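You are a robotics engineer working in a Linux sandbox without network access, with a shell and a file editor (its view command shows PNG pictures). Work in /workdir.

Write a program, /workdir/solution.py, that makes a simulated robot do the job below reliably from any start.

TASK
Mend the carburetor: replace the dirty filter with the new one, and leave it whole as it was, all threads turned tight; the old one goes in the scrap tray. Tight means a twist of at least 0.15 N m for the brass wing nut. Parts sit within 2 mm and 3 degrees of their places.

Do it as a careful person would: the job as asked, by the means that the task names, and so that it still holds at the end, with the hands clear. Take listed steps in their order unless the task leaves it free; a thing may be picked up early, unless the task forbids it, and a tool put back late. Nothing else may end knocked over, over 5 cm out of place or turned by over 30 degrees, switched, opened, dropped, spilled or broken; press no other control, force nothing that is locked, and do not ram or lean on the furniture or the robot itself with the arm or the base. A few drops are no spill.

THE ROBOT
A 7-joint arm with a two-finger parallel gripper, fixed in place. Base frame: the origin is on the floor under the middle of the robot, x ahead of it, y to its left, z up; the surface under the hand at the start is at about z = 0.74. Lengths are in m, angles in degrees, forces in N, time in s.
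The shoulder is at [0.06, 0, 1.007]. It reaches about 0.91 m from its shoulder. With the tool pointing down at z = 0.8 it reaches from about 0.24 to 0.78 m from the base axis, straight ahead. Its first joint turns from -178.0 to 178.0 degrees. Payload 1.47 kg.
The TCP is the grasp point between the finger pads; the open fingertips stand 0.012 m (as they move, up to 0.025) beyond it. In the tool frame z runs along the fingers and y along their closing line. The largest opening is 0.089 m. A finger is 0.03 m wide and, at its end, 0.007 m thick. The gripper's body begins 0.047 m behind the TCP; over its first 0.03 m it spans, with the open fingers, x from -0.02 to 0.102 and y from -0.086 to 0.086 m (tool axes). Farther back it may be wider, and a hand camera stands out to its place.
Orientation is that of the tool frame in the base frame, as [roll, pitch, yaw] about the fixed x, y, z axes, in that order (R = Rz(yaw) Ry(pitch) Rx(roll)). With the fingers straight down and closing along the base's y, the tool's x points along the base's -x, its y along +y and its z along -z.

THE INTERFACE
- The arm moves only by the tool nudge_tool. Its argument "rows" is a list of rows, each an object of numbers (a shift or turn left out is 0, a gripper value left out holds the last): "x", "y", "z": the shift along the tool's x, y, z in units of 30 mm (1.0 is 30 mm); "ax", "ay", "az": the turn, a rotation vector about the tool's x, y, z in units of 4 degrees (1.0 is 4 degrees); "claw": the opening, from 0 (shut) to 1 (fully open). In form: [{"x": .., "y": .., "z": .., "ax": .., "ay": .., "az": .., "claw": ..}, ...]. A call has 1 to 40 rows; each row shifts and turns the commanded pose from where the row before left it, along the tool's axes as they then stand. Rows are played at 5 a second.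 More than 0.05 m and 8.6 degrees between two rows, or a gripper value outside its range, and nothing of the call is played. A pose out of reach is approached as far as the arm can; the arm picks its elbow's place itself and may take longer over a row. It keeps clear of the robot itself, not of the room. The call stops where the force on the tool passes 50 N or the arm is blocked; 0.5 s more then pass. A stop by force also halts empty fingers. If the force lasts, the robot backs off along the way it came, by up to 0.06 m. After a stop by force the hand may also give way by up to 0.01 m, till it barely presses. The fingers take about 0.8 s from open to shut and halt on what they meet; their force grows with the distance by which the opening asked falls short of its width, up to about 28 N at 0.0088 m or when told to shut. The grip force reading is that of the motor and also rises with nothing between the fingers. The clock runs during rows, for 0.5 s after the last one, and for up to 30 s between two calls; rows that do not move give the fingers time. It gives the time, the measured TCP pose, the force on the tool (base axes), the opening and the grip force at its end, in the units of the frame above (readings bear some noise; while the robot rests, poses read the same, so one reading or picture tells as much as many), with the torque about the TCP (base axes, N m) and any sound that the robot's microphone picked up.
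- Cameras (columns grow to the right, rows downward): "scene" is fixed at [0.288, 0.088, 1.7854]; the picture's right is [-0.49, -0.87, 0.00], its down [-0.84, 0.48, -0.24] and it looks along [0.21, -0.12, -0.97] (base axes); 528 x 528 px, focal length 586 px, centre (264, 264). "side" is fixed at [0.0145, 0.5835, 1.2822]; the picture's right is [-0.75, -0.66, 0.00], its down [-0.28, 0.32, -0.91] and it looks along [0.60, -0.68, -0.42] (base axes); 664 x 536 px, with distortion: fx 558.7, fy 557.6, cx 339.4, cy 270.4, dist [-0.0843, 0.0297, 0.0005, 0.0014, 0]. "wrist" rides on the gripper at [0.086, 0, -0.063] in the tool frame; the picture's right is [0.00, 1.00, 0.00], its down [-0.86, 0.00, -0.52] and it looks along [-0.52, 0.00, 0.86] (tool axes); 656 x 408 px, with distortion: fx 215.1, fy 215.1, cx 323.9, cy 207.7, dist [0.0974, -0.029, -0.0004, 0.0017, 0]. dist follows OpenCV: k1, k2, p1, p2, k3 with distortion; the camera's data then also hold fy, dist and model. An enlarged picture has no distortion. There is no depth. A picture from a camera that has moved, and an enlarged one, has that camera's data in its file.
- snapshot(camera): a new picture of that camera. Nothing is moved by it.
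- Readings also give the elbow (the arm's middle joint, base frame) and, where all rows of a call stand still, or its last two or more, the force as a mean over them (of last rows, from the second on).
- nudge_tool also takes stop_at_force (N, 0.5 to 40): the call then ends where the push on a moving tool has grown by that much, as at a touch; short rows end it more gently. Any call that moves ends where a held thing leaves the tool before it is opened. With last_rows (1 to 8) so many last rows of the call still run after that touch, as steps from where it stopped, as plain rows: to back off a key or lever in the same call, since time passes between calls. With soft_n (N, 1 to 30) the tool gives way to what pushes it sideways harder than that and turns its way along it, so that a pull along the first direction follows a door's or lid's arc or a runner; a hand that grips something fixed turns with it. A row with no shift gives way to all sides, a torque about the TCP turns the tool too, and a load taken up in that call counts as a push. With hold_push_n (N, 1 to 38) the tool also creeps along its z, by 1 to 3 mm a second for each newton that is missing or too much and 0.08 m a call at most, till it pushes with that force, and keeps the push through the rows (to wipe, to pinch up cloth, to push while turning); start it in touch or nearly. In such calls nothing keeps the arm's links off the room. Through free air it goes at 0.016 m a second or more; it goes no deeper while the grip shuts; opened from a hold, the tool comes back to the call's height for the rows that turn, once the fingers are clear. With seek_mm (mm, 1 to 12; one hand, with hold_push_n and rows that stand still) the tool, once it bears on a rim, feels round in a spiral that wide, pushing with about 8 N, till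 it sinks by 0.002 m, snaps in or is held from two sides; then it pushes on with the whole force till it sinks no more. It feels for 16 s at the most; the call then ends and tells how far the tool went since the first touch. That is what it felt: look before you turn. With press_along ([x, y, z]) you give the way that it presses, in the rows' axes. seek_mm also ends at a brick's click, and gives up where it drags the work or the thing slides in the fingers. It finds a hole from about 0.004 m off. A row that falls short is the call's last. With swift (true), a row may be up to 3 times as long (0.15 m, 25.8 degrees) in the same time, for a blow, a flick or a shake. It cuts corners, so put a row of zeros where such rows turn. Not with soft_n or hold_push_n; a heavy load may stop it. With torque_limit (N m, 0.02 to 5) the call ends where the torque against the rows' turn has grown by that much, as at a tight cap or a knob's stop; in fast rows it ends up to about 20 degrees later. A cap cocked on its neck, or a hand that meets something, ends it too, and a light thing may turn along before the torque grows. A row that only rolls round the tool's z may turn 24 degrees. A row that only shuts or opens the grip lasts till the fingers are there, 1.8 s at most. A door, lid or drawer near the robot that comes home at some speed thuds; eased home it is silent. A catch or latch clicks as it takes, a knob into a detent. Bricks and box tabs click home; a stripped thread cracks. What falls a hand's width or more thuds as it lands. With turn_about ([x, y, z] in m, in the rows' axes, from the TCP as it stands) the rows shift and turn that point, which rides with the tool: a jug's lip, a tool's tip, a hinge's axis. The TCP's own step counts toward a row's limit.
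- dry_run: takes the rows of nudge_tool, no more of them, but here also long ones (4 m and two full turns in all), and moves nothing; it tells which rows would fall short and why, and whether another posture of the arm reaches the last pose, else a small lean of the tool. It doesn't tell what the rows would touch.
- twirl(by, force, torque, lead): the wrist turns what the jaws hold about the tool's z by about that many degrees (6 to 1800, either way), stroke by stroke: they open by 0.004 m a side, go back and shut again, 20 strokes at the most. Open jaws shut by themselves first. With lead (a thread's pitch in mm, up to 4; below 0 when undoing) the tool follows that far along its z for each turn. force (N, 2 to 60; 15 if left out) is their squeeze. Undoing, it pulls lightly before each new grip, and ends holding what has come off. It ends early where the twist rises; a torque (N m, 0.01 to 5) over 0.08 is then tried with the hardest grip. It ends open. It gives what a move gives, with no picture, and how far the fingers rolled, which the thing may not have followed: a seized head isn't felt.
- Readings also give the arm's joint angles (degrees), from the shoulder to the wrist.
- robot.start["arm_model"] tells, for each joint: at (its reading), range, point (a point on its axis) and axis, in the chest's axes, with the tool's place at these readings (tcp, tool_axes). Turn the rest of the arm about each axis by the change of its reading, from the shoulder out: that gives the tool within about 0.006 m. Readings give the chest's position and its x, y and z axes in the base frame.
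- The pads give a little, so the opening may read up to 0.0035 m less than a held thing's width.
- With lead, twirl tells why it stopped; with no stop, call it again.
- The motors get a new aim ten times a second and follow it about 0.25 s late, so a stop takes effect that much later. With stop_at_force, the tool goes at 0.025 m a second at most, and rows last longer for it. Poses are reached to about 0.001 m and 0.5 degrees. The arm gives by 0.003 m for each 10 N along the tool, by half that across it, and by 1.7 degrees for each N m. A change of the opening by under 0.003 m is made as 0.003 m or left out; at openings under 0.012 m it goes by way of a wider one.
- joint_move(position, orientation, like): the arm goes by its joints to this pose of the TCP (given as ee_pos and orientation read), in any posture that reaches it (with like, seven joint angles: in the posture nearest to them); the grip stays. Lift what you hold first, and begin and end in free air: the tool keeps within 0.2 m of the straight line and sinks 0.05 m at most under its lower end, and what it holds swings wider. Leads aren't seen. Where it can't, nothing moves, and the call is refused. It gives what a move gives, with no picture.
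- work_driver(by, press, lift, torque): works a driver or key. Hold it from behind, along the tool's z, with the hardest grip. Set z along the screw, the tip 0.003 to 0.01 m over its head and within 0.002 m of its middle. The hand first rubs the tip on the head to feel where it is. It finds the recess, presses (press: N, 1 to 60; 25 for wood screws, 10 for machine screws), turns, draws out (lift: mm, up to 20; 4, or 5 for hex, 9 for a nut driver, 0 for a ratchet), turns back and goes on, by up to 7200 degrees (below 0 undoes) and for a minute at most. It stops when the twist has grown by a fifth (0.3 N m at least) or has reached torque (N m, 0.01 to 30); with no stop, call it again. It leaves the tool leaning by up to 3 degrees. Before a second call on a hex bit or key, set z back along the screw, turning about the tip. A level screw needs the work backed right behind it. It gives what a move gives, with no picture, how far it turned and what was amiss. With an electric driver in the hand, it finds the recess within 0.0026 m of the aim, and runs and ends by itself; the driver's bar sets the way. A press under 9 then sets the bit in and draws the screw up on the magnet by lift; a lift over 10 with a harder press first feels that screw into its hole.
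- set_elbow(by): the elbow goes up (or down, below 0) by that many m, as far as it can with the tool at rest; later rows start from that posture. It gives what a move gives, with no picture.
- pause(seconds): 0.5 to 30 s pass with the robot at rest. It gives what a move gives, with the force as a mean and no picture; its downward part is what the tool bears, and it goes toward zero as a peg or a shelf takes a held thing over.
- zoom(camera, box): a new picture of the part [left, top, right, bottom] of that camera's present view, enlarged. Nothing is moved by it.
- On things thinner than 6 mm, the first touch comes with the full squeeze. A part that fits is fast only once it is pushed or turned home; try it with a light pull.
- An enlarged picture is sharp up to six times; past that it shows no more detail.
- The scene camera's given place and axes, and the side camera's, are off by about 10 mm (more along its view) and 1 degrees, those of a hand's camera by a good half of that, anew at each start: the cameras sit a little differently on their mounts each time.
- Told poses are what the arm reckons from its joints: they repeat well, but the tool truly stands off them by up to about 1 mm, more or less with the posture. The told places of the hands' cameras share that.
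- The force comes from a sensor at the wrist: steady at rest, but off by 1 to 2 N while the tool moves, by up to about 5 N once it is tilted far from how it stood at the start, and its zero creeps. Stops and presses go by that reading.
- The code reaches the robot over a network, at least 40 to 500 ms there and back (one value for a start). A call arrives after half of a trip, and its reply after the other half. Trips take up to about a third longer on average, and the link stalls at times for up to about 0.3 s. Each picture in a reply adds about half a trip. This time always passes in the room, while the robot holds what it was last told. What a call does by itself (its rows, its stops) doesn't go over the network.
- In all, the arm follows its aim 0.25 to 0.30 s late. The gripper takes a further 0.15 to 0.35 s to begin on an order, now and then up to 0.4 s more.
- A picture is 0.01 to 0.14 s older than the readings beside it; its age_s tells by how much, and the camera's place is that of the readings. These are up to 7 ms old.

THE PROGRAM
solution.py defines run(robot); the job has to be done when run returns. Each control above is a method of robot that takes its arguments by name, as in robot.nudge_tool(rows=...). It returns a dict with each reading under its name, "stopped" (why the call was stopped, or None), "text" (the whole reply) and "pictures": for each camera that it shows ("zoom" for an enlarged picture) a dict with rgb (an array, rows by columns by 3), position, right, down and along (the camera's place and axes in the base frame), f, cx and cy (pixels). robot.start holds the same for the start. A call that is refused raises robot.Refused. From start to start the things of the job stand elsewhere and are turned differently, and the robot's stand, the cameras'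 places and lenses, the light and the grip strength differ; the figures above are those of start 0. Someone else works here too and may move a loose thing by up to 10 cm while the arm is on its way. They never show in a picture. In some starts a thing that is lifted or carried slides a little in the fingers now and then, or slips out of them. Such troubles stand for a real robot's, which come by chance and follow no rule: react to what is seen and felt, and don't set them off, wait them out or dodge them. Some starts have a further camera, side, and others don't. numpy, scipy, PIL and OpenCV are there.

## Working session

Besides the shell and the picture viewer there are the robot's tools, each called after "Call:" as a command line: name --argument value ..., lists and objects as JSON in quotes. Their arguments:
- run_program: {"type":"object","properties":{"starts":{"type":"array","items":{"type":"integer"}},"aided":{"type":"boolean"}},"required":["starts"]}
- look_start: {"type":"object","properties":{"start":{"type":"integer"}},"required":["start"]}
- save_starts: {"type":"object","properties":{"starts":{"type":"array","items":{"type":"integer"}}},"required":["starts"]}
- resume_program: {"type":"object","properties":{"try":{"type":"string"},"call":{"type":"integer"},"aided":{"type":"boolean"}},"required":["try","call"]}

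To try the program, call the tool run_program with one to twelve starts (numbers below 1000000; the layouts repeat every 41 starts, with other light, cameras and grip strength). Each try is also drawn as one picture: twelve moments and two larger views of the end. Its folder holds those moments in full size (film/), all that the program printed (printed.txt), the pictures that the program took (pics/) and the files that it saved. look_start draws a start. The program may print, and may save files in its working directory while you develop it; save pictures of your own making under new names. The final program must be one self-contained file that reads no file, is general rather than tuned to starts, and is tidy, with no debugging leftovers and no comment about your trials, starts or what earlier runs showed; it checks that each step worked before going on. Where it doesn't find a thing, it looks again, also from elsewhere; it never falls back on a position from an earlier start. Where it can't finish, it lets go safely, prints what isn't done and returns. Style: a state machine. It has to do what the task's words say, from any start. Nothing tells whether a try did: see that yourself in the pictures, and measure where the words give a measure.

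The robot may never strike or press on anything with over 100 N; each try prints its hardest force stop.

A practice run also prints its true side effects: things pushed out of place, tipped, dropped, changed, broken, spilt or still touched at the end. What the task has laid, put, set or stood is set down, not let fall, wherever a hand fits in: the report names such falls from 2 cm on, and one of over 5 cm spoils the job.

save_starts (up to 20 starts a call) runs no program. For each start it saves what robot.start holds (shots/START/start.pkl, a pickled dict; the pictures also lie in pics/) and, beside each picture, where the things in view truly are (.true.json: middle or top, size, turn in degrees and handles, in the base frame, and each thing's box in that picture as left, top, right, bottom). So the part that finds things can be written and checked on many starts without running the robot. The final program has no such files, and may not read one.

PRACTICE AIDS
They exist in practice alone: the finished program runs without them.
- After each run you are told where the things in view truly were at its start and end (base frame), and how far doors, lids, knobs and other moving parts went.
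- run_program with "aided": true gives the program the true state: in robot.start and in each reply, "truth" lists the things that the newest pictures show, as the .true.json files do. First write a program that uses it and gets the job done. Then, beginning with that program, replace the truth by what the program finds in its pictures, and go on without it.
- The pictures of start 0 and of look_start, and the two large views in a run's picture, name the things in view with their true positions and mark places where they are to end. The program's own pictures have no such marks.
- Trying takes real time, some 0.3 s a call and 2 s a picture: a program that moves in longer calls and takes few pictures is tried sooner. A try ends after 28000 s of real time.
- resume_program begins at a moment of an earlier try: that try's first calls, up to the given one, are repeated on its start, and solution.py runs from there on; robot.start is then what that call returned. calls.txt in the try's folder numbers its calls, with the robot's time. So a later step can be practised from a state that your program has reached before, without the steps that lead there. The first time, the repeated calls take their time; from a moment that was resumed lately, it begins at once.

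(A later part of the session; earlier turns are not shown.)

```bash
cd /workdir && ls && wc -l src/* && cat build.sh && cat src/00_head.py src/10_geometry.py src/20_shapes.py src/25_hand.py
```

```text
build.sh
debug.py
dev.py
exp.py
exp2.py
lib.py
log.txt
montage.py
mounts.pkl
pics
runs
shots
solution.py
src
start0
t1.py
t2.py
t3.py
t4.py
t5.py
t6.py
t7.py
t8.py
t9.py
view
vm.py
   21 src/00_head.py
   80 src/10_geometry.py
  120 src/20_shapes.py
  127 src/25_hand.py
  283 src/30_view.py
  131 src/35_bench.py
  137 src/40_arm.py
  289 src/45_handler.py
  308 src/50_job.py
 1496 total
#!/bin/sh
cd /workdir; cat src/*.py "$@" > solution.py; python3 -c "import solution"
"""Replace the air filter of a carburetor with one arm and its wrist camera.

A state machine takes the wing nut, the cover and the dirty filter off, puts the
new filter in and builds the air cleaner up again. Parts are located by fitting
their outlines to pictures, on the bench as well as in the hand.
Lengths are in metres, angles in degrees and forces in newtons.
"""
import copy
from collections import Counter, namedtuple
from functools import lru_cache

import cv2
import numpy as np
from scipy.optimize import least_squares
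from scipy.spatial.transform import Rotation

UP = np.array([0.0, 0.0, 1.0])


class Setback(Exception):
    """A step did not work; it may be tried again after a new look."""


# ------------------------------------------------------------------ geometry

def unit(v):
    v = np.asarray(v, float)
    return v / np.maximum(np.linalg.norm(v, axis=-1, keepdims=True), 1e-12)


def flat(v):
    return np.asarray(v, float) * [1, 1, 0]


def at_height(point, z):
    return np.array([point[0], point[1], z], float)


def level(angle):
    """The horizontal unit vector at this bearing."""
    return np.array([np.cos(np.radians(angle)), np.sin(np.radians(angle)), 0.0])


def bearing(v):
    return float(np.degrees(np.arctan2(v[1], v[0])))


def wrap(angle, period=360):
    return (angle + period / 2) % period - period / 2


def turn(axis, angle):
    return Rotation.from_rotvec(unit(axis) * np.radians(angle)).as_matrix()


def angle_between(a, b):
    return float(np.degrees(np.arccos(np.clip(unit(a) @ unit(b), -1, 1))))


def swing(a, b):
    """The shortest rotation that takes direction a to direction b."""
    axis = np.cross(a, b)
    return turn(axis, angle_between(a, b)) if np.linalg.norm(axis) > 1e-9 else np.eye(3)


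class Pose:
    def __init__(self, p=(0, 0, 0), R=None):
        self.p = np.array(p, float)
        self.R = np.eye(3) if R is None else np.array(R, float)

    def __matmul__(self, other):
        return Pose(self.apply(other.p), self.R @ other.R)

    def apply(self, points):
        return np.asarray(points) @ self.R.T + self.p

    def inverse(self):
        return Pose(-self.R.T @ self.p, self.R.T)

    def shifted(self, by):
        return Pose(self.p + by, self.R)

    def twisted(self, twist):
        """Shifted and turned about its own origin by six numbers in outer axes."""
        return Pose(self.p + twist[:3], Rotation.from_rotvec(twist[3:]).as_matrix() @ self.R)

    def near(self, other, distance, angle):
        return (np.linalg.norm(self.p - other.p) < distance
                and np.degrees(Rotation.from_matrix(self.R.T @ other.R).magnitude()) < angle)

    @property
    def axis(self):
        return self.R[:, 2]

    @property
    def tilt(self):
        return angle_between(self.axis, UP)


def at_level(pose, other):
    return Pose(at_height(pose.p, other.p[2]), pose.R)


# --------------------------------------------------------------------- parts

def circle(radius, height, count):
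    return np.array([level(a) * radius + UP * height for a in np.linspace(0, 360, count, False)])


class Lathed:
    """A round part, given in millimetres about its own z axis.

    `rings` are its circular edges (radius, height), `solids` its body (inner radius,
    outer radius below, outer radius above, bottom, top), `face` a circle on its upper
    side that shows its `colour`, and `walls` are cylinders whose two contour lines
    count as edges (radius, bottom, top).
    """

    def __init__(self, name, colour, face, rings, solids, walls=()):
        self.name, self.colour = name, colour
        self.face = circle(*face, 12) / 1000
        self.solids = np.array(solids) / 1000
        self.walls = np.array(walls).reshape(-1, 3) / 1000
        self.points = np.vstack([circle(r, z, int(40 + 1.1 * r)) for r, z in rings]) / 1000
        self.tangents = unit(np.cross(UP, self.points))
        self.corners = np.vstack([circle(r, z, 18) for r, z in rings]) / 1000

    def contains(self, points):
        r, z = np.hypot(points[..., 0], points[..., 1]), points[..., 2]
        inside = np.zeros(r.shape, bool)
        for inner, below, above, bottom, top in self.solids:
            outer = below + (above - below) * (z - bottom) / (top - bottom)
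            inside |= (z > bottom) & (z < top) & (r < outer - 1e-4) & (r > inner + 1e-4 * np.sign(inner))
        return inside

    def distance(self, points):
        """Roughly how far the points are from the body; below zero inside it."""
        r, z = np.hypot(points[..., 0], points[..., 1]), points[..., 2]
        return np.min([np.max([r - max(below, above), (inner or -1) - r, bottom - z, z - top], 0)
                       for inner, below, above, bottom, top in self.solids], 0)

    def edges(self, eye):
        """The edge points and their tangents that can be seen from `eye`."""
        points, tangents = [self.points], [self.tangents]
        for radius, bottom, top in self.walls:
            half = np.degrees(np.arccos(min(1, radius / max(np.hypot(*eye[:2]), 1e-9))))
            heights = np.linspace(bottom, top, 10)[1:-1, None]
            for side in (-half, half):
                points.append(level(bearing(eye) + side) * radius + UP * heights)
                tangents.append(np.tile(UP, (len(heights), 1)))
        points, tangents = np.vstack(points), np.vstack(tangents)
        depths = np.geomspace(0.0004, 0.06, 22)[:, None]
        hidden = self.contains(points[:, None] + unit(eye - points)[:, None] * depths).any(1)
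        return points[~hidden], tangents[~hidden]

    def resting(self, R, point):
        """The pose, turned by R, in which the part's lowest corner is level with `point`."""
        return Pose(point - UP * (self.corners @ R[2]).min(), R)


class WingNut(Lathed):
    """The nut stands on z = 0 with its wings along x."""

    WING = np.array([(5.6, 1.4), (10.1, 2.8), (16, 8.3), (16.8, 13.8),
                     (14.2, 17), (9.9, 16.4), (5.6, 9)]) / 1000
    HALF_THICKNESS = 0.0014
    MIDDLE = UP * 0.007

    def __init__(self):
        super().__init__("wing nut", "brass", (5, 9), [(6.2, 9), (3.75, 9), (6.4, 0.2), (3.75, 0)],
                         [(3.2, 6.5, 6.5, 0, 9)], [(6.5, 0, 9)])
        points, tangents = [self.points], [self.tangents]
        self.lumps = [np.vstack([circle(0.0065, z, 18) for z in (0, 0.009)])]
        for side in (-1, 1):
            faces = [np.array([(side * x, y, z) for x, z in self.WING])
                     for y in (-self.HALF_THICKNESS, self.HALF_THICKNESS)]
            self.lumps.append(np.vstack(faces))
            lines = [pair for face in faces for pair in zip(face, face[1:])]
            for a, b in lines + list(zip(*faces))[1:-1]:
                along = np.linspace(a, b, int(np.linalg.norm(b - a) / 0.0009) + 2)[1:-1]
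                points.append(along)
                tangents.append(np.tile(unit(b - a), (len(along), 1)))
        self.points, self.tangents = np.vstack(points), np.vstack(tangents)
        self.corners = np.vstack(self.lumps)

    def contains(self, points):
        inside = np.abs(points[..., 1]) < self.HALF_THICKNESS - 1e-4
        x, z = np.abs(points[..., 0]), points[..., 2]
        for a, b in zip(self.WING, np.roll(self.WING, -1, 0)):
            way = unit(b - a)
            inside &= way[0] * (z - a[1]) - way[1] * (x - a[0]) > 1e-4
        return inside | super().contains(points)

    def distance(self, points):
        return np.linalg.norm(points - self.MIDDLE, axis=-1) - 0.02


# The origin of the cover and of the carburetor is the middle of the fitted cover's flat
# top; a filter's is the middle of its upper face.
COVER_RINGS = [(72.65, 0), (74.85, -2.5), (74.85, -7), (24, 0), (21, 2.5), (21, 11.9), (20, 13)]
COVER_SOLIDS = [(0, 75, 75, -7, -2.5), (0, 75, 72.6, -2.5, 0), (0, 24, 21, 0, 2.5),
                (0, 21, 21, 2.5, 12), (0, 21, 20, 12, 13)]
FILTER_RINGS = [(68.8, 0), (70, -1.3), (70, -4), (51.7, 0), (51, -4), (51, -45), (70, -45)]
FILTER_SOLIDS = [(51.7, 70, 68.8, -1.3, 0), (51, 70, 70, -4, -1.3), (52, 68, 68, -41, -4),
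                 (51, 70, 70, -45, -41)]

NUT = WingNut()
COVER = Lathed("cover", "grey", (50, 0), COVER_RINGS + [(3.5, 13)], COVER_SOLIDS)
DIRTY = Lathed("dirty filter", "black", (60, 0), FILTER_RINGS, FILTER_SOLIDS)
NEW = Lathed("new filter", "orange", (60, 0), FILTER_RINGS, FILTER_SOLIDS)
CLEANER = Lathed("air cleaner", "grey", (50, 0), COVER_RINGS + [(6.2, 22), (3.75, 22), (2, 21.1)],
                 COVER_SOLIDS + [(3.2, 6.5, 6.5, 13, 22)])
CARBURETOR = Lathed("carburetor", "grey", (50, -48), [(75, -43)],
                    [(0, 3, 3, -48, 21), (0, 75, 75, -55, -43), (0, 55, 55, -135, -55),
                     (0, 75, 75, -143, -133)])

COVER_ABOVE_BENCH = 0.143
FILTER_SEAT, NUT_SEAT, STUD_TOP = -0.003, 0.013, 0.021
TRAY_HALF, TRAY_RIM, TRAY_FLOOR = 0.095, 0.03, 0.004
CARD_HEIGHT = 0.28
PITCH = 0.001


# ---------------------------------------------------------------------- hand

FULL_OPENING = 0.089
SHOULDER = np.array([0.06, 0, 1.007])
ARM_LENGTH, WRIST_LENGTH, WRIST_OFFSET = 0.642, 0.247, 0.076


def hand_down(point, heading):
    """The tool pointing down, with its camera side towards `heading`."""
    return Pose(point, np.column_stack([level(heading), level(heading - 90), -UP]))


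def tip_reach(width):
    """How far the fingertips stand beyond the TCP at this opening."""
    return float(np.interp(width, [0, 0.012, 0.02, 0.04, 0.06, 0.075, 0.089],
                           [0.0241, 0.025, 0.025, 0.0239, 0.0208, 0.017, 0.012]))


def finger_boxes(width):
    """Both fingers as boxes (low corner, high corner) in the tool frame."""
    tip, gap = tip_reach(width), width / 2
    boxes = []
    for side in (-1, 1):
        for inner, outer, half, back, front in ((gap, gap + 0.008, 0.011, tip - 0.008, tip),
                                                (gap, gap + 0.008, 0.015, tip - 0.02, tip - 0.008),
                                                (gap, gap + 0.016, 0.015, tip - 0.05, tip - 0.02),
                                                (gap - 0.002, gap + 0.04, 0.02, -0.05, tip - 0.05)):
            ys = sorted((side * inner, side * outer))
            boxes.append((np.array([-half, ys[0], back]), np.array([half, ys[1], front])))
    return boxes


def box_points(boxes, spacing):
    return np.vstack([np.stack(np.meshgrid(*[np.linspace(a, b, int((b - a) / spacing) + 2)
                                             for a, b in zip(low, high)]), -1).reshape(-1, 3)
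                      for low, high in boxes])


@lru_cache(maxsize=None)
def hand_points(width):
    """Points that fill the fingers, and points that fill the body, the camera and the wrist."""
    half = 0.042 + width / 2
    body = box_points([((-0.02, -half, -0.077), (0.02, half, -0.047)),
                       ((0.02, -0.025, -0.11), (0.102, 0.025, -0.047))], 0.025)
    wrist = [circle(0.045 if z > -0.17 else 0.065, z, 12) for z in np.arange(-0.08, -0.31, -0.04)]
    return box_points(finger_boxes(width), 0.02), np.vstack([body, *wrist])


def backed(tool, distance):
    return tool.shifted(-distance * tool.axis)


def lean_of(tool):
    return 180 - tool.tilt


def plumbed(tool):
    return Pose(tool.p, swing(tool.axis, -UP) @ tool.R)


def azimuth(point):
    return bearing(point - SHOULDER)


def wrist_angle(tool):
    """About where the last joint stands for this pose."""
    return wrap(azimuth(tool.p) - bearing(plumbed(tool).R[:, 0]))


def in_reach(tool):
    away = backed(tool, WRIST_LENGTH).p - SHOULDER
    along = away @ tool.axis
    across = np.linalg.norm(away - along * tool.axis) - WRIST_OFFSET
    return 0.2 < np.hypot(along, across) < ARM_LENGTH


def within_reach(tool):
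    """The pose, drawn towards the robot as far as the arm needs."""
    for _ in range(60):
        if in_reach(tool):
            break
        tool = tool.shifted(-0.005 * level(azimuth(tool.p)))
    return tool


Grip = namedtuple("Grip", "tool opening width cost")


def pinch(tip, closing, approach, width):
    """The tool pose whose fingertips, shut to `width`, stand at `tip`."""
    return Pose(tip - approach * tip_reach(width),
                np.column_stack([np.cross(closing, approach), closing, approach]))


def ring_grips(part, pose):
    """Ways to take the cover by its hub or a filter by its wall."""
    for heading in range(0, 360, 15):
        for lean in (0, -20, 20, -40, 40):
            way, cost = level(heading), abs(lean) / 20
            approach = turn(way, lean) @ -UP
            if part is COVER:
                tip = UP * (0.0025 + 0.011 * abs(np.sin(np.radians(lean))))
                yield Grip(pose @ pinch(tip, way, approach, 0.042), 0.062, 0.042, cost)
            else:
                for closing in (way, -way):
                    tool = pinch(way * 0.0605 - UP * 0.025, closing, approach, 0.0195)
                    yield Grip(pose @ tool, 0.044, 0.0195, cost)


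def nut_grips(pose):
    """Ways to take the nut across its hub or, if need be, from wing tip to wing tip."""
    floor = pose.apply(NUT.corners)[:, 2].min()
    for across, height, gap, width, extra in ((1, 0.004, 0.0015, 0.0127, 0), (0, 0.015, 0.0003, 0.032, 1.5)):
        if abs(pose.R[2, across]) > 0.5:
            continue
        for side in (-1, 1):
            for lean in (0, -15, 15, -30, 30, -45, 45):
                closing = side * unit(flat(pose.R[:, across]))
                approach = turn(closing, lean) @ -UP
                middle = pose.apply(UP * height)
                lowest = floor + gap + 0.011 * abs(np.sin(np.radians(lean)))
                tool = pinch(middle + approach * (lowest - middle[2]) / approach[2], closing, approach, width)
                camera_rises = tool.R[:, 0] @ pose.axis > 0
                beyond = max(0, angle_between(-approach, pose.axis) - (80 if camera_rises else 35))
                yield Grip(tool, width + 0.018, width, extra + abs(lean) / 15 + beyond / 12)
```

```bash
cd /workdir && cat src/30_view.py src/35_bench.py
```

```text
# -------------------------------------------------------------------- vision

SURE = 0.38  # share of a part's edges that a picture has to show


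class View:
    """One picture and its camera.

    `mount` corrects the camera's told place, `fingers` are boxes that hide things and
    `tint` is the bench's hue, against which colours are judged.
    """

    def __init__(self, picture, mount=None, fingers=(), tint=0.0):
        self.rgb = picture["rgb"]
        u, _, vt = np.linalg.svd(np.array([picture[k] for k in ("right", "down", "along")]).T)
        self.told = Pose(picture["position"], u @ vt)
        self.camera = self.told @ (mount or Pose())
        self.focal = np.array([picture["f"], picture.get("fy", picture["f"])])
        self.centre = np.array([picture["cx"], picture["cy"]]) - 0.5
        self.dist = picture.get("dist")
        self.size = np.array(self.rgb.shape[1::-1])
        self.fingers, self.tint = fingers, tint
        self._slopes = None

    def reduced(self, factor):
        if factor <= 1:
            return self
        small = copy.copy(self)
        small.size = np.round(self.size / factor).astype(int)
        small.rgb = cv2.resize(self.rgb, tuple(small.size.tolist()), interpolation=cv2.INTER_AREA)
        scale = small.size / self.size
        small.focal, small.centre = self.focal * scale, (self.centre + 0.5) * scale - 0.5
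        small._slopes = None
        return small

    def project(self, points, camera=None):
        camera = camera or self.camera
        local = (np.asarray(points) - camera.p) @ camera.R
        xy = local[..., :2] / np.maximum(local[..., 2:], 1e-3)
        if self.dist is not None:
            k1, k2, p1, p2, _ = self.dist
            x, y = xy[..., 0], xy[..., 1]
            r2 = np.minimum(x * x + y * y, 3.5)
            gain = 1 + k1 * r2 + k2 * r2 * r2
            xy = np.stack([x * gain + 2 * p1 * x * y + p2 * (r2 + 2 * x * x),
                           y * gain + 2 * p2 * x * y + p1 * (r2 + 2 * y * y)], -1)
        return xy * self.focal + self.centre

    def ray(self, pixel):
        """The direction in which a pixel of an enlarged picture looks."""
        return unit(self.camera.R @ np.append((pixel - self.centre) / self.focal, 1))

    def pixel_size(self, point):
        return float((np.asarray(point) - self.camera.p) @ self.camera.axis / self.focal[0])

    def shows(self, points, margin=3):
        """Which points lie in the frame and are not behind a finger."""
        uv = self.project(points)
        seen = np.all((uv > margin) & (uv < self.size - margin), -1)
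        for pose, low, high in self.fingers:
            eye, ends = pose.inverse().apply(self.camera.p), pose.inverse().apply(points)
            ray = ends - eye + 1e-12
            a, b = (low - eye) / ray, (high - eye) / ray
            enter, leave = np.minimum(a, b).max(-1), np.maximum(a, b).min(-1)
            seen &= ~((enter < leave) & (enter < 1) & (leave > 0))
        return seen

    def hue(self):
        """Per pixel, how much redder and how much yellower it is than the bench."""
        levels = np.log(cv2.GaussianBlur(self.rgb.astype(np.float32), (0, 0), 1.0) + 8)
        return levels[..., :2] - levels[..., 1:] - self.tint

    def mask(self, colour):
        red, yellow = np.moveaxis(self.hue(), -1, 0)
        warmth, brightness = red + yellow, self.rgb.mean(-1)
        grey = (warmth > -1.0) & (warmth < -0.16)
        return {"bench": (warmth > -0.16) & (warmth < 0.45) & (np.abs(red - yellow) < 0.25),
                "grey": grey,
                "white": grey & (brightness > 120),
                "black": (warmth > -1.0) & (warmth < 0.3) & (brightness < np.where(grey, 150, 70)),
                "blue": warmth < -0.9,
                "orange": (red > 0.3) & (red > yellow - 0.3),
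                "brass": (yellow > 0.15) & (yellow > 1.3 * red + 0.1)}[colour].astype(np.float32)

    @staticmethod
    def sample(image, uv):
        places = uv.astype(np.float32)
        return np.concatenate([cv2.remap(image, part[..., 0], part[..., 1], cv2.INTER_LINEAR)
                               for part in np.array_split(places, len(places) // 30000 + 1)])

    def edge_strength(self, uv, normals):
        """From 0 to 1: how clearly an edge runs across `normals` at the pixels `uv`."""
        if self._slopes is None:
            image = cv2.GaussianBlur(np.log(self.rgb.astype(np.float32) + 25), (0, 0), 1.0)
            self._slopes = [cv2.Sobel(image, -1, dx, 1 - dx, scale=0.125) for dx in (1, 0)]
        gx, gy = (self.sample(slope, uv) for slope in self._slopes)
        nx, ny = normals[..., :1], normals[..., 1:]
        across = np.linalg.norm(gx * nx + gy * ny, axis=-1)
        along = np.linalg.norm(gx * ny - gy * nx, axis=-1)
        strength = np.maximum(across - 2 * along, 0)
        return strength / (strength + 0.025)


def model_edges(shape, pose, view):
    """The shape's visible edge points in its own frame, with pixels and normals."""
    points, tangents = shape.edges(pose.inverse().apply(view.camera.p))
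    seen = view.shows(pose.apply(points))
    points, tangents = points[seen], tangents[seen]
    uv = view.project(pose.apply(points))
    run = unit(view.project(pose.apply(points + 1e-4 * tangents)) - uv)
    return points, uv, run[:, ::-1] * [1, -1]


def match_edges(view, uv, normals, spread):
    """For each model pixel, the offset to the likeliest edge and its weight."""
    steps = np.arange(-np.ceil(3 * spread) - 1, np.ceil(3 * spread) + 2)
    lines = uv[:, None] + steps[:, None] * normals[:, None]
    profile = view.edge_strength(lines, normals[:, None])
    left, mid, right = profile[:, :-2], profile[:, 1:-1], profile[:, 2:]
    peak = (mid >= left) & (mid > right)
    offset = steps[1:-1] + 0.5 * (left - right) / np.minimum(left - 2 * mid + right, -1e-6) * peak
    weight = peak * mid * np.exp(-0.5 * (offset / spread) ** 2)
    best = np.arange(len(uv)), weight.argmax(1)
    return offset[best], weight[best]


def fit(shape, pose, views, sway, spread=0.0015, mount_sway=None):
    """Pull the shape's edges onto those in the views.

    `sway` holds how far each of the pose's six coordinates may plausibly be off
    (0 fixes it). With `mount_sway` the camera's mount is fitted too. Returns the
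    pose and the share of the model's edges that the pictures support.
    """
    sway = np.concatenate([sway, np.zeros(6) if mount_sway is None else mount_sway])
    free = np.flatnonzero(sway)
    cameras = [view.camera for view in views]
    state, support = np.zeros(12), 0.0

    def placed(x, camera):
        return pose.twisted(x[:6]), camera @ Pose().twisted(x[6:])

    for step in range(14):
        rows, errors, weights = [], [], []
        for view, camera in zip(views, cameras):
            now, view.camera = placed(state, camera)
            points, uv, normals = model_edges(shape, now, view)
            if len(points) < 10:
                continue
            pixels = max(1.0, spread * 0.75 ** step / view.pixel_size(now.p))
            offset, weight = match_edges(view, uv, normals, pixels)
            slopes = []
            for i in free:
                moved, eye = placed(state + 1e-5 * np.eye(12)[i], camera)
                slopes.append(((view.project(moved.apply(points), eye) - uv) * normals).sum(1))
            rows.append(np.array(slopes).T / 1e-5 / pixels)
            errors.append(offset / pixels)
            weights.append(weight)
        if not rows:
            return pose, 0.0
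        J, error, weight = np.vstack(rows), np.concatenate(errors), np.concatenate(weights)
        prior = 4 / sway[free] ** 2
        state[free] += np.linalg.solve(J.T * weight @ J + np.diag(prior),
                                       J.T @ (weight * error) - prior * state[free])
        support = float(weight.mean())
    for view, camera in zip(views, cameras):
        view.camera = placed(state, camera)[1]
    return pose.twisted(state[:6]), support


def grid(reach, step):
    ticks = np.arange(-np.ceil(reach / step), np.ceil(reach / step) + 1) * step
    return np.stack([*np.meshgrid(ticks, ticks), np.zeros((len(ticks),) * 2)], -1).reshape(-1, 3)


def search(shape, guesses, view, reach, step, sway, allowed=None, keep=3):
    """The best fit among the guesses, each shifted level by up to `reach`, and its support."""
    coarse = view.reduced(step / 1.3 / view.pixel_size(guesses[0].p))
    colour = coarse.mask(shape.colour)
    shifts = grid(reach, step)
    leads = []
    for guess in guesses:
        likely = shifts if allowed is None else shifts[allowed(guess.p + shifts)]
        if len(likely) > 1000:
            share = coarse.sample(colour, coarse.project(guess.apply(shape.face) + likely[:, None]))
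            likely = likely[share.mean(1) > 0.5]
        points, tangents = shape.edges(guess.inverse().apply(view.camera.p))
        picked = np.flatnonzero(view.shows(guess.apply(points)) | (reach > 0.05))
        if not len(likely) or len(picked) < 20:
            continue
        picked = picked[np.linspace(0, len(picked) - 1, 130).astype(int)]
        points = guess.apply(points[picked]) + likely[:, None]
        uv = coarse.project(points)
        run = unit(coarse.project(points + 1e-4 * tangents[picked] @ guess.R.T) - uv)
        scores = coarse.edge_strength(uv, run[..., ::-1] * [1, -1]).mean(1)
        for _ in range(keep if reach > 0.05 else 1):
            best = scores.argmax()
            leads.append((scores[best], guess.shifted(likely[best])))
            scores[np.linalg.norm(likely - likely[best], axis=1) < 0.03] = 0
    leads.sort(key=lambda lead: -lead[0])
    fits = [fit(shape, pose, [view], sway, step) for _, pose in leads[:keep]]
    return max(fits, key=lambda found: found[1], default=(None, 0.0))


def shows_colour(shape, pose, view):
    face = pose.apply(shape.face)
    face = face[view.shows(face)]
    return len(face) > 3 and view.sample(view.mask(shape.colour), view.project(face[None])).mean() > 0.3


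def brass_spots(view, distance):
    """The patches of brass that could be the nut at this distance: (centre, mask) each."""
    pixel = distance / view.focal[0]
    size = max(1, int(0.0012 / pixel))
    mask = cv2.morphologyEx(view.mask("brass").astype(np.uint8), cv2.MORPH_OPEN, np.ones((size, size)))
    joined = cv2.dilate(mask, np.ones((3 * size, 3 * size)))
    count, labels, stats, _ = cv2.connectedComponentsWithStats(joined)
    spots = []
    for label in range(1, count):
        if stats[label, 2:4].max() * pixel < 0.07 and stats[label, 4] * pixel ** 2 > 4e-5:
            patch = (labels == label) & (mask > 0)
            if patch.sum() * pixel ** 2 > 3e-5:
                spots.append((np.argwhere(patch).mean(0)[::-1], patch))
    return spots


def silhouette(pose, view):
    canvas = np.zeros(view.size[::-1], np.uint8)
    for lump in NUT.lumps:
        outline = np.round(view.project(pose.apply(lump)) * 8).astype(np.int32)
        cv2.fillConvexPoly(canvas, cv2.convexHull(outline), 1, shift=3)
    return canvas


def nut_poses(view, centre, patch, floor):
    """The ways to lie on height `floor` whose outlines match the patch best, best first."""
    small = view.reduced(0.0007 / view.pixel_size(at_height(view.camera.p, floor)))
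    wanted = cv2.resize(patch.astype(np.float32), tuple(small.size.tolist()), interpolation=cv2.INTER_AREA)
    ray = view.ray(centre)
    ups = [UP, -UP] + [turn(level(a), tilt)[:, 2] for tilt in range(30, 151, 20) for a in range(0, 180, 15)]
    scored = []
    for up in ups:
        for yaw in range(0, 360, 15):
            R = turn(UP, yaw) @ swing(up, UP + 1e-6)
            height = NUT.resting(R, UP * floor).apply(NUT.MIDDLE)[2]
            middle = view.camera.p + ray * (height - view.camera.p[2]) / ray[2]
            pose = Pose(middle - R @ NUT.MIDDLE, R)
            drawn = silhouette(pose, small)
            common = float(wanted[drawn > 0].sum())
            scored.append((common / (drawn.sum() + wanted.sum() - common), pose))
    return [pose for _, pose in sorted(scored, key=lambda entry: -entry[0])]


def calibrate(views, rough):
    """The camera's mount and the cleaner's pose, from pictures of it taken all round."""
    sightings = []
    for view in views:
        guesses = [rough.shifted(UP * dz) for dz in np.arange(-0.015, 0.016, 0.005)]
        pose, support = search(CLEANER, guesses, view, 0.028, 0.002, [0.01] * 3 + [0] * 3)
        if support > 0.3:
            sightings.append((view, pose.p))
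    if len(sightings) < len(views) - 1:
        raise Setback("the air cleaner does not show in the close pictures")
    height = np.median([point[2] for _, point in sightings])

    def misfit(x):
        errors = [x[2:5] / 0.008, x[5:] / 0.015]
        for view, point in sightings:
            wanted = (view.told @ Pose().twisted(x[2:])).inverse().apply(at_height(x, height))
            seen = view.camera.inverse().apply(point)
            errors += [(wanted[:2] * seen[2] / wanted[2] - seen[:2]) / 0.0002, (wanted - seen)[2:] / 0.001]
        return np.concatenate(errors)

    x = least_squares(misfit, np.append(rough.p[:2], np.zeros(6)), loss="soft_l1").x
    for view in views:
        view.camera = view.told @ Pose().twisted(x[2:])
    pose = Pose(at_height(x, height))
    for spread in (0.0012, 0.0006):
        pose, support = fit(CLEANER, pose, views, [0.003, 0.003, 0, 0, 0, 0], spread, [0.003] * 3 + [0.01] * 3)
    if support < SURE:
        raise Setback("the pictures of the air cleaner do not agree")
    return views[0].told.inverse() @ views[0].camera, pose


# --------------------------------------------------------------------- bench

class Bench:
    """What stands where. `seat` is the fitted cover's pose, `parts` the last known poses."""

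    CELL, SPAN = 0.004, 0.7

    def __init__(self, seat):
        self.seat = seat
        self.height = seat.p[2] - COVER_ABOVE_BENCH
        self.parts = {COVER: seat, DIRTY: seat.shifted(UP * FILTER_SEAT), NUT: seat.shifted(UP * NUT_SEAT)}
        self.tray = None
        cells = grid(self.SPAN, self.CELL) + at_height(seat.p, self.height)
        self.cells = cells.reshape(int(np.sqrt(len(cells))), -1, 3)
        self.room = np.zeros(self.cells.shape[:2], np.float32)
        self.card = np.ones(self.cells.shape[:2], np.float32)

    def plan(self, view, colour, above=0.0):
        """Where the colour shows, as a map of the plane that lies `above` the bench."""
        points = self.cells + UP * above
        return view.sample(view.mask(colour), view.project(points)) * view.shows(points)

    def lookup(self, chart, points):
        index = np.round((points - self.cells[0, 0])[..., :2] / self.CELL).astype(int)
        index = np.clip(index, 0, len(chart) - 1)
        return chart[index[..., 1], index[..., 0]]

    def chart(self, view):
        """Map the bare bench, and the instruction card that leans back behind the job."""
        def depth(mask):
            return cv2.distanceTransform(mask.astype(np.uint8), cv2.DIST_L2, 5) * self.CELL

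        bare = (self.plan(view, "bench") > 0.5).astype(np.uint8)
        self.room = depth(cv2.morphologyEx(bare, cv2.MORPH_CLOSE, np.ones((3, 3))))
        rays = self.cells - view.camera.p
        at_cover = view.camera.p + rays * (self.seat.p[2] - view.camera.p[2]) / rays[..., 2:]
        white = ((self.plan(view, "white") > 0.5) & (self.off_axis(at_cover) > 0.085)
                 & (self.off_axis(self.cells) < 0.55)).astype(np.uint8)
        white = cv2.morphologyEx(white, cv2.MORPH_OPEN, np.ones((3, 3)))
        card = np.zeros_like(white)
        for outline in cv2.findContours(white, cv2.RETR_EXTERNAL, cv2.CHAIN_APPROX_SIMPLE)[0]:
            if cv2.contourArea(outline) * self.CELL ** 2 > 0.012:
                cv2.fillConvexPoly(card, cv2.convexHull(outline), 1)
        self.card = np.minimum(depth(1 - card), 1) - depth(card)

    def find_tray(self, view):
        """Fit a square to the tray's blue; true if there is one. What is hidden counts as neither."""
        blue, bare = self.plan(view, "blue", TRAY_RIM), self.plan(view, "bench", TRAY_RIM)
        around = grid(1.7 * TRAY_HALF, self.CELL)
        best, tray = 0.15, None
        for yaw in range(0, 90, 2):
            outward = np.abs(around @ turn(UP, yaw)).max(1).reshape(int(np.sqrt(len(around))), -1) - TRAY_HALF
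            inside = np.clip(0.5 - outward / self.CELL, 0, 1)
            border = (outward < 0.025) - inside
            score = (cv2.filter2D(blue - bare, -1, inside) - cv2.filter2D(blue, -1, 2 * border)) / inside.sum()
            if self.tray:
                score -= 0.1 * np.linalg.norm(self.cells - self.tray.p, axis=-1)
                score -= 0.0003 * abs(wrap(yaw - bearing(self.tray.R[:, 0]), 90))
            if score.max() > best:
                best, tray = score.max(), Pose(self.cells.reshape(-1, 3)[score.argmax()], turn(UP, yaw))
        self.tray = tray or self.tray
        return tray is not None

    def off_axis(self, points):
        return np.linalg.norm(flat(points - self.seat.p), axis=-1)

    def outside_tray(self, points):
        """How far the points lie outside the tray's rim, seen from above."""
        if self.tray is None:
            return np.ones(np.shape(points)[:-1])
        return np.abs(self.tray.inverse().apply(points)[..., :2]).max(-1) - TRAY_HALF

    def floor(self, points):
        return self.height + TRAY_FLOOR * (self.outside_tray(points) < 0)

    def distance(self, points, skip=None):
        """Roughly how far each point is from the things on the bench, leaving one part out."""
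        rise = points[..., 2] - self.height
        gaps = [CARBURETOR.distance(points - self.seat.p),
                np.maximum(np.abs(self.outside_tray(points) + 0.003) - 0.003, rise - TRAY_RIM),
                np.maximum(self.lookup(self.card, points) + 0.3 * rise, rise - CARD_HEIGHT)]
        gaps += [part.distance(pose.inverse().apply(points))
                 for part, pose in self.parts.items() if part is not skip]
        return np.min(gaps, 0)

    def clearance(self, tool, width, skip=None):
        """The least gap round the hand; its fingers may come close to the floor and to `skip`."""
        fingers, body = (tool.apply(points) for points in hand_points(round(width, 3)))
        return min(self.distance(fingers, skip).min() + 0.005, self.distance(body).min(),
                   body[:, 2].min() - self.height)

    def hit(self, eye, ray, skip):
        """Where a ray first meets a thing or the floor."""
        points = eye + ray * np.arange(0.03, 1.2, 0.001)[:, None]
        met = (self.distance(points, skip) < 0) | (points[:, 2] < self.floor(points))
        return points[met.argmax() if met.any() else -1]

    def spots(self, part):
        """Free places to put a part, best first: roomy, and not far from the carburetor."""
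        cells = self.cells[::5, ::5].reshape(-1, 3)
        room = np.minimum(self.lookup(self.room, cells), self.outside_tray(cells))
        for other, pose in self.parts.items():
            if other is not part:
                room = np.minimum(room, np.linalg.norm(flat(cells - pose.p), axis=1) - 0.075)
        room -= np.abs(part.corners[:, 0]).max()
        span = np.linalg.norm(flat(cells - SHOULDER), axis=1)
        usable = (room > 0.01) & (self.off_axis(cells) > 0.175) & (span > 0.28) & (span < 0.62)
        merit = np.minimum(room, 0.09 if part is NUT else 0.04) - 0.4 * self.off_axis(cells)
        return cells[usable][np.argsort(-merit[usable])]

    def rule_out(self, spot):
        self.room = np.minimum(self.room, np.linalg.norm(flat(self.cells - spot), axis=-1) - 0.05)

    def stands_free(self, part):
        """Whether the part stands upright on the bare bench."""
        corners = self.parts[part].apply(part.corners)
        return (self.parts[part].tilt < (10 if part is NUT else 4) and corners[:, 2].min() < self.height + 0.006
                and self.outside_tray(corners).min() > -0.004)

    def lies_in_tray(self, part):
        corners = self.parts[part].apply(part.corners)
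        return (self.parts[part].tilt < 4 and corners[:, 2].min() < self.height + TRAY_FLOOR + 0.006
                and self.outside_tray(corners).max() < 0.004)

    def sits(self, part, height, play, sideways=0.0022, tilt=2):
        """Whether the part is on the carburetor's axis, within `play` of `height` above the seat."""
        pose = self.parts[part]
        return (self.off_axis(pose.p) < sideways and pose.tilt < tilt
                and abs(pose.p[2] - self.seat.p[2] - height) < play)
```

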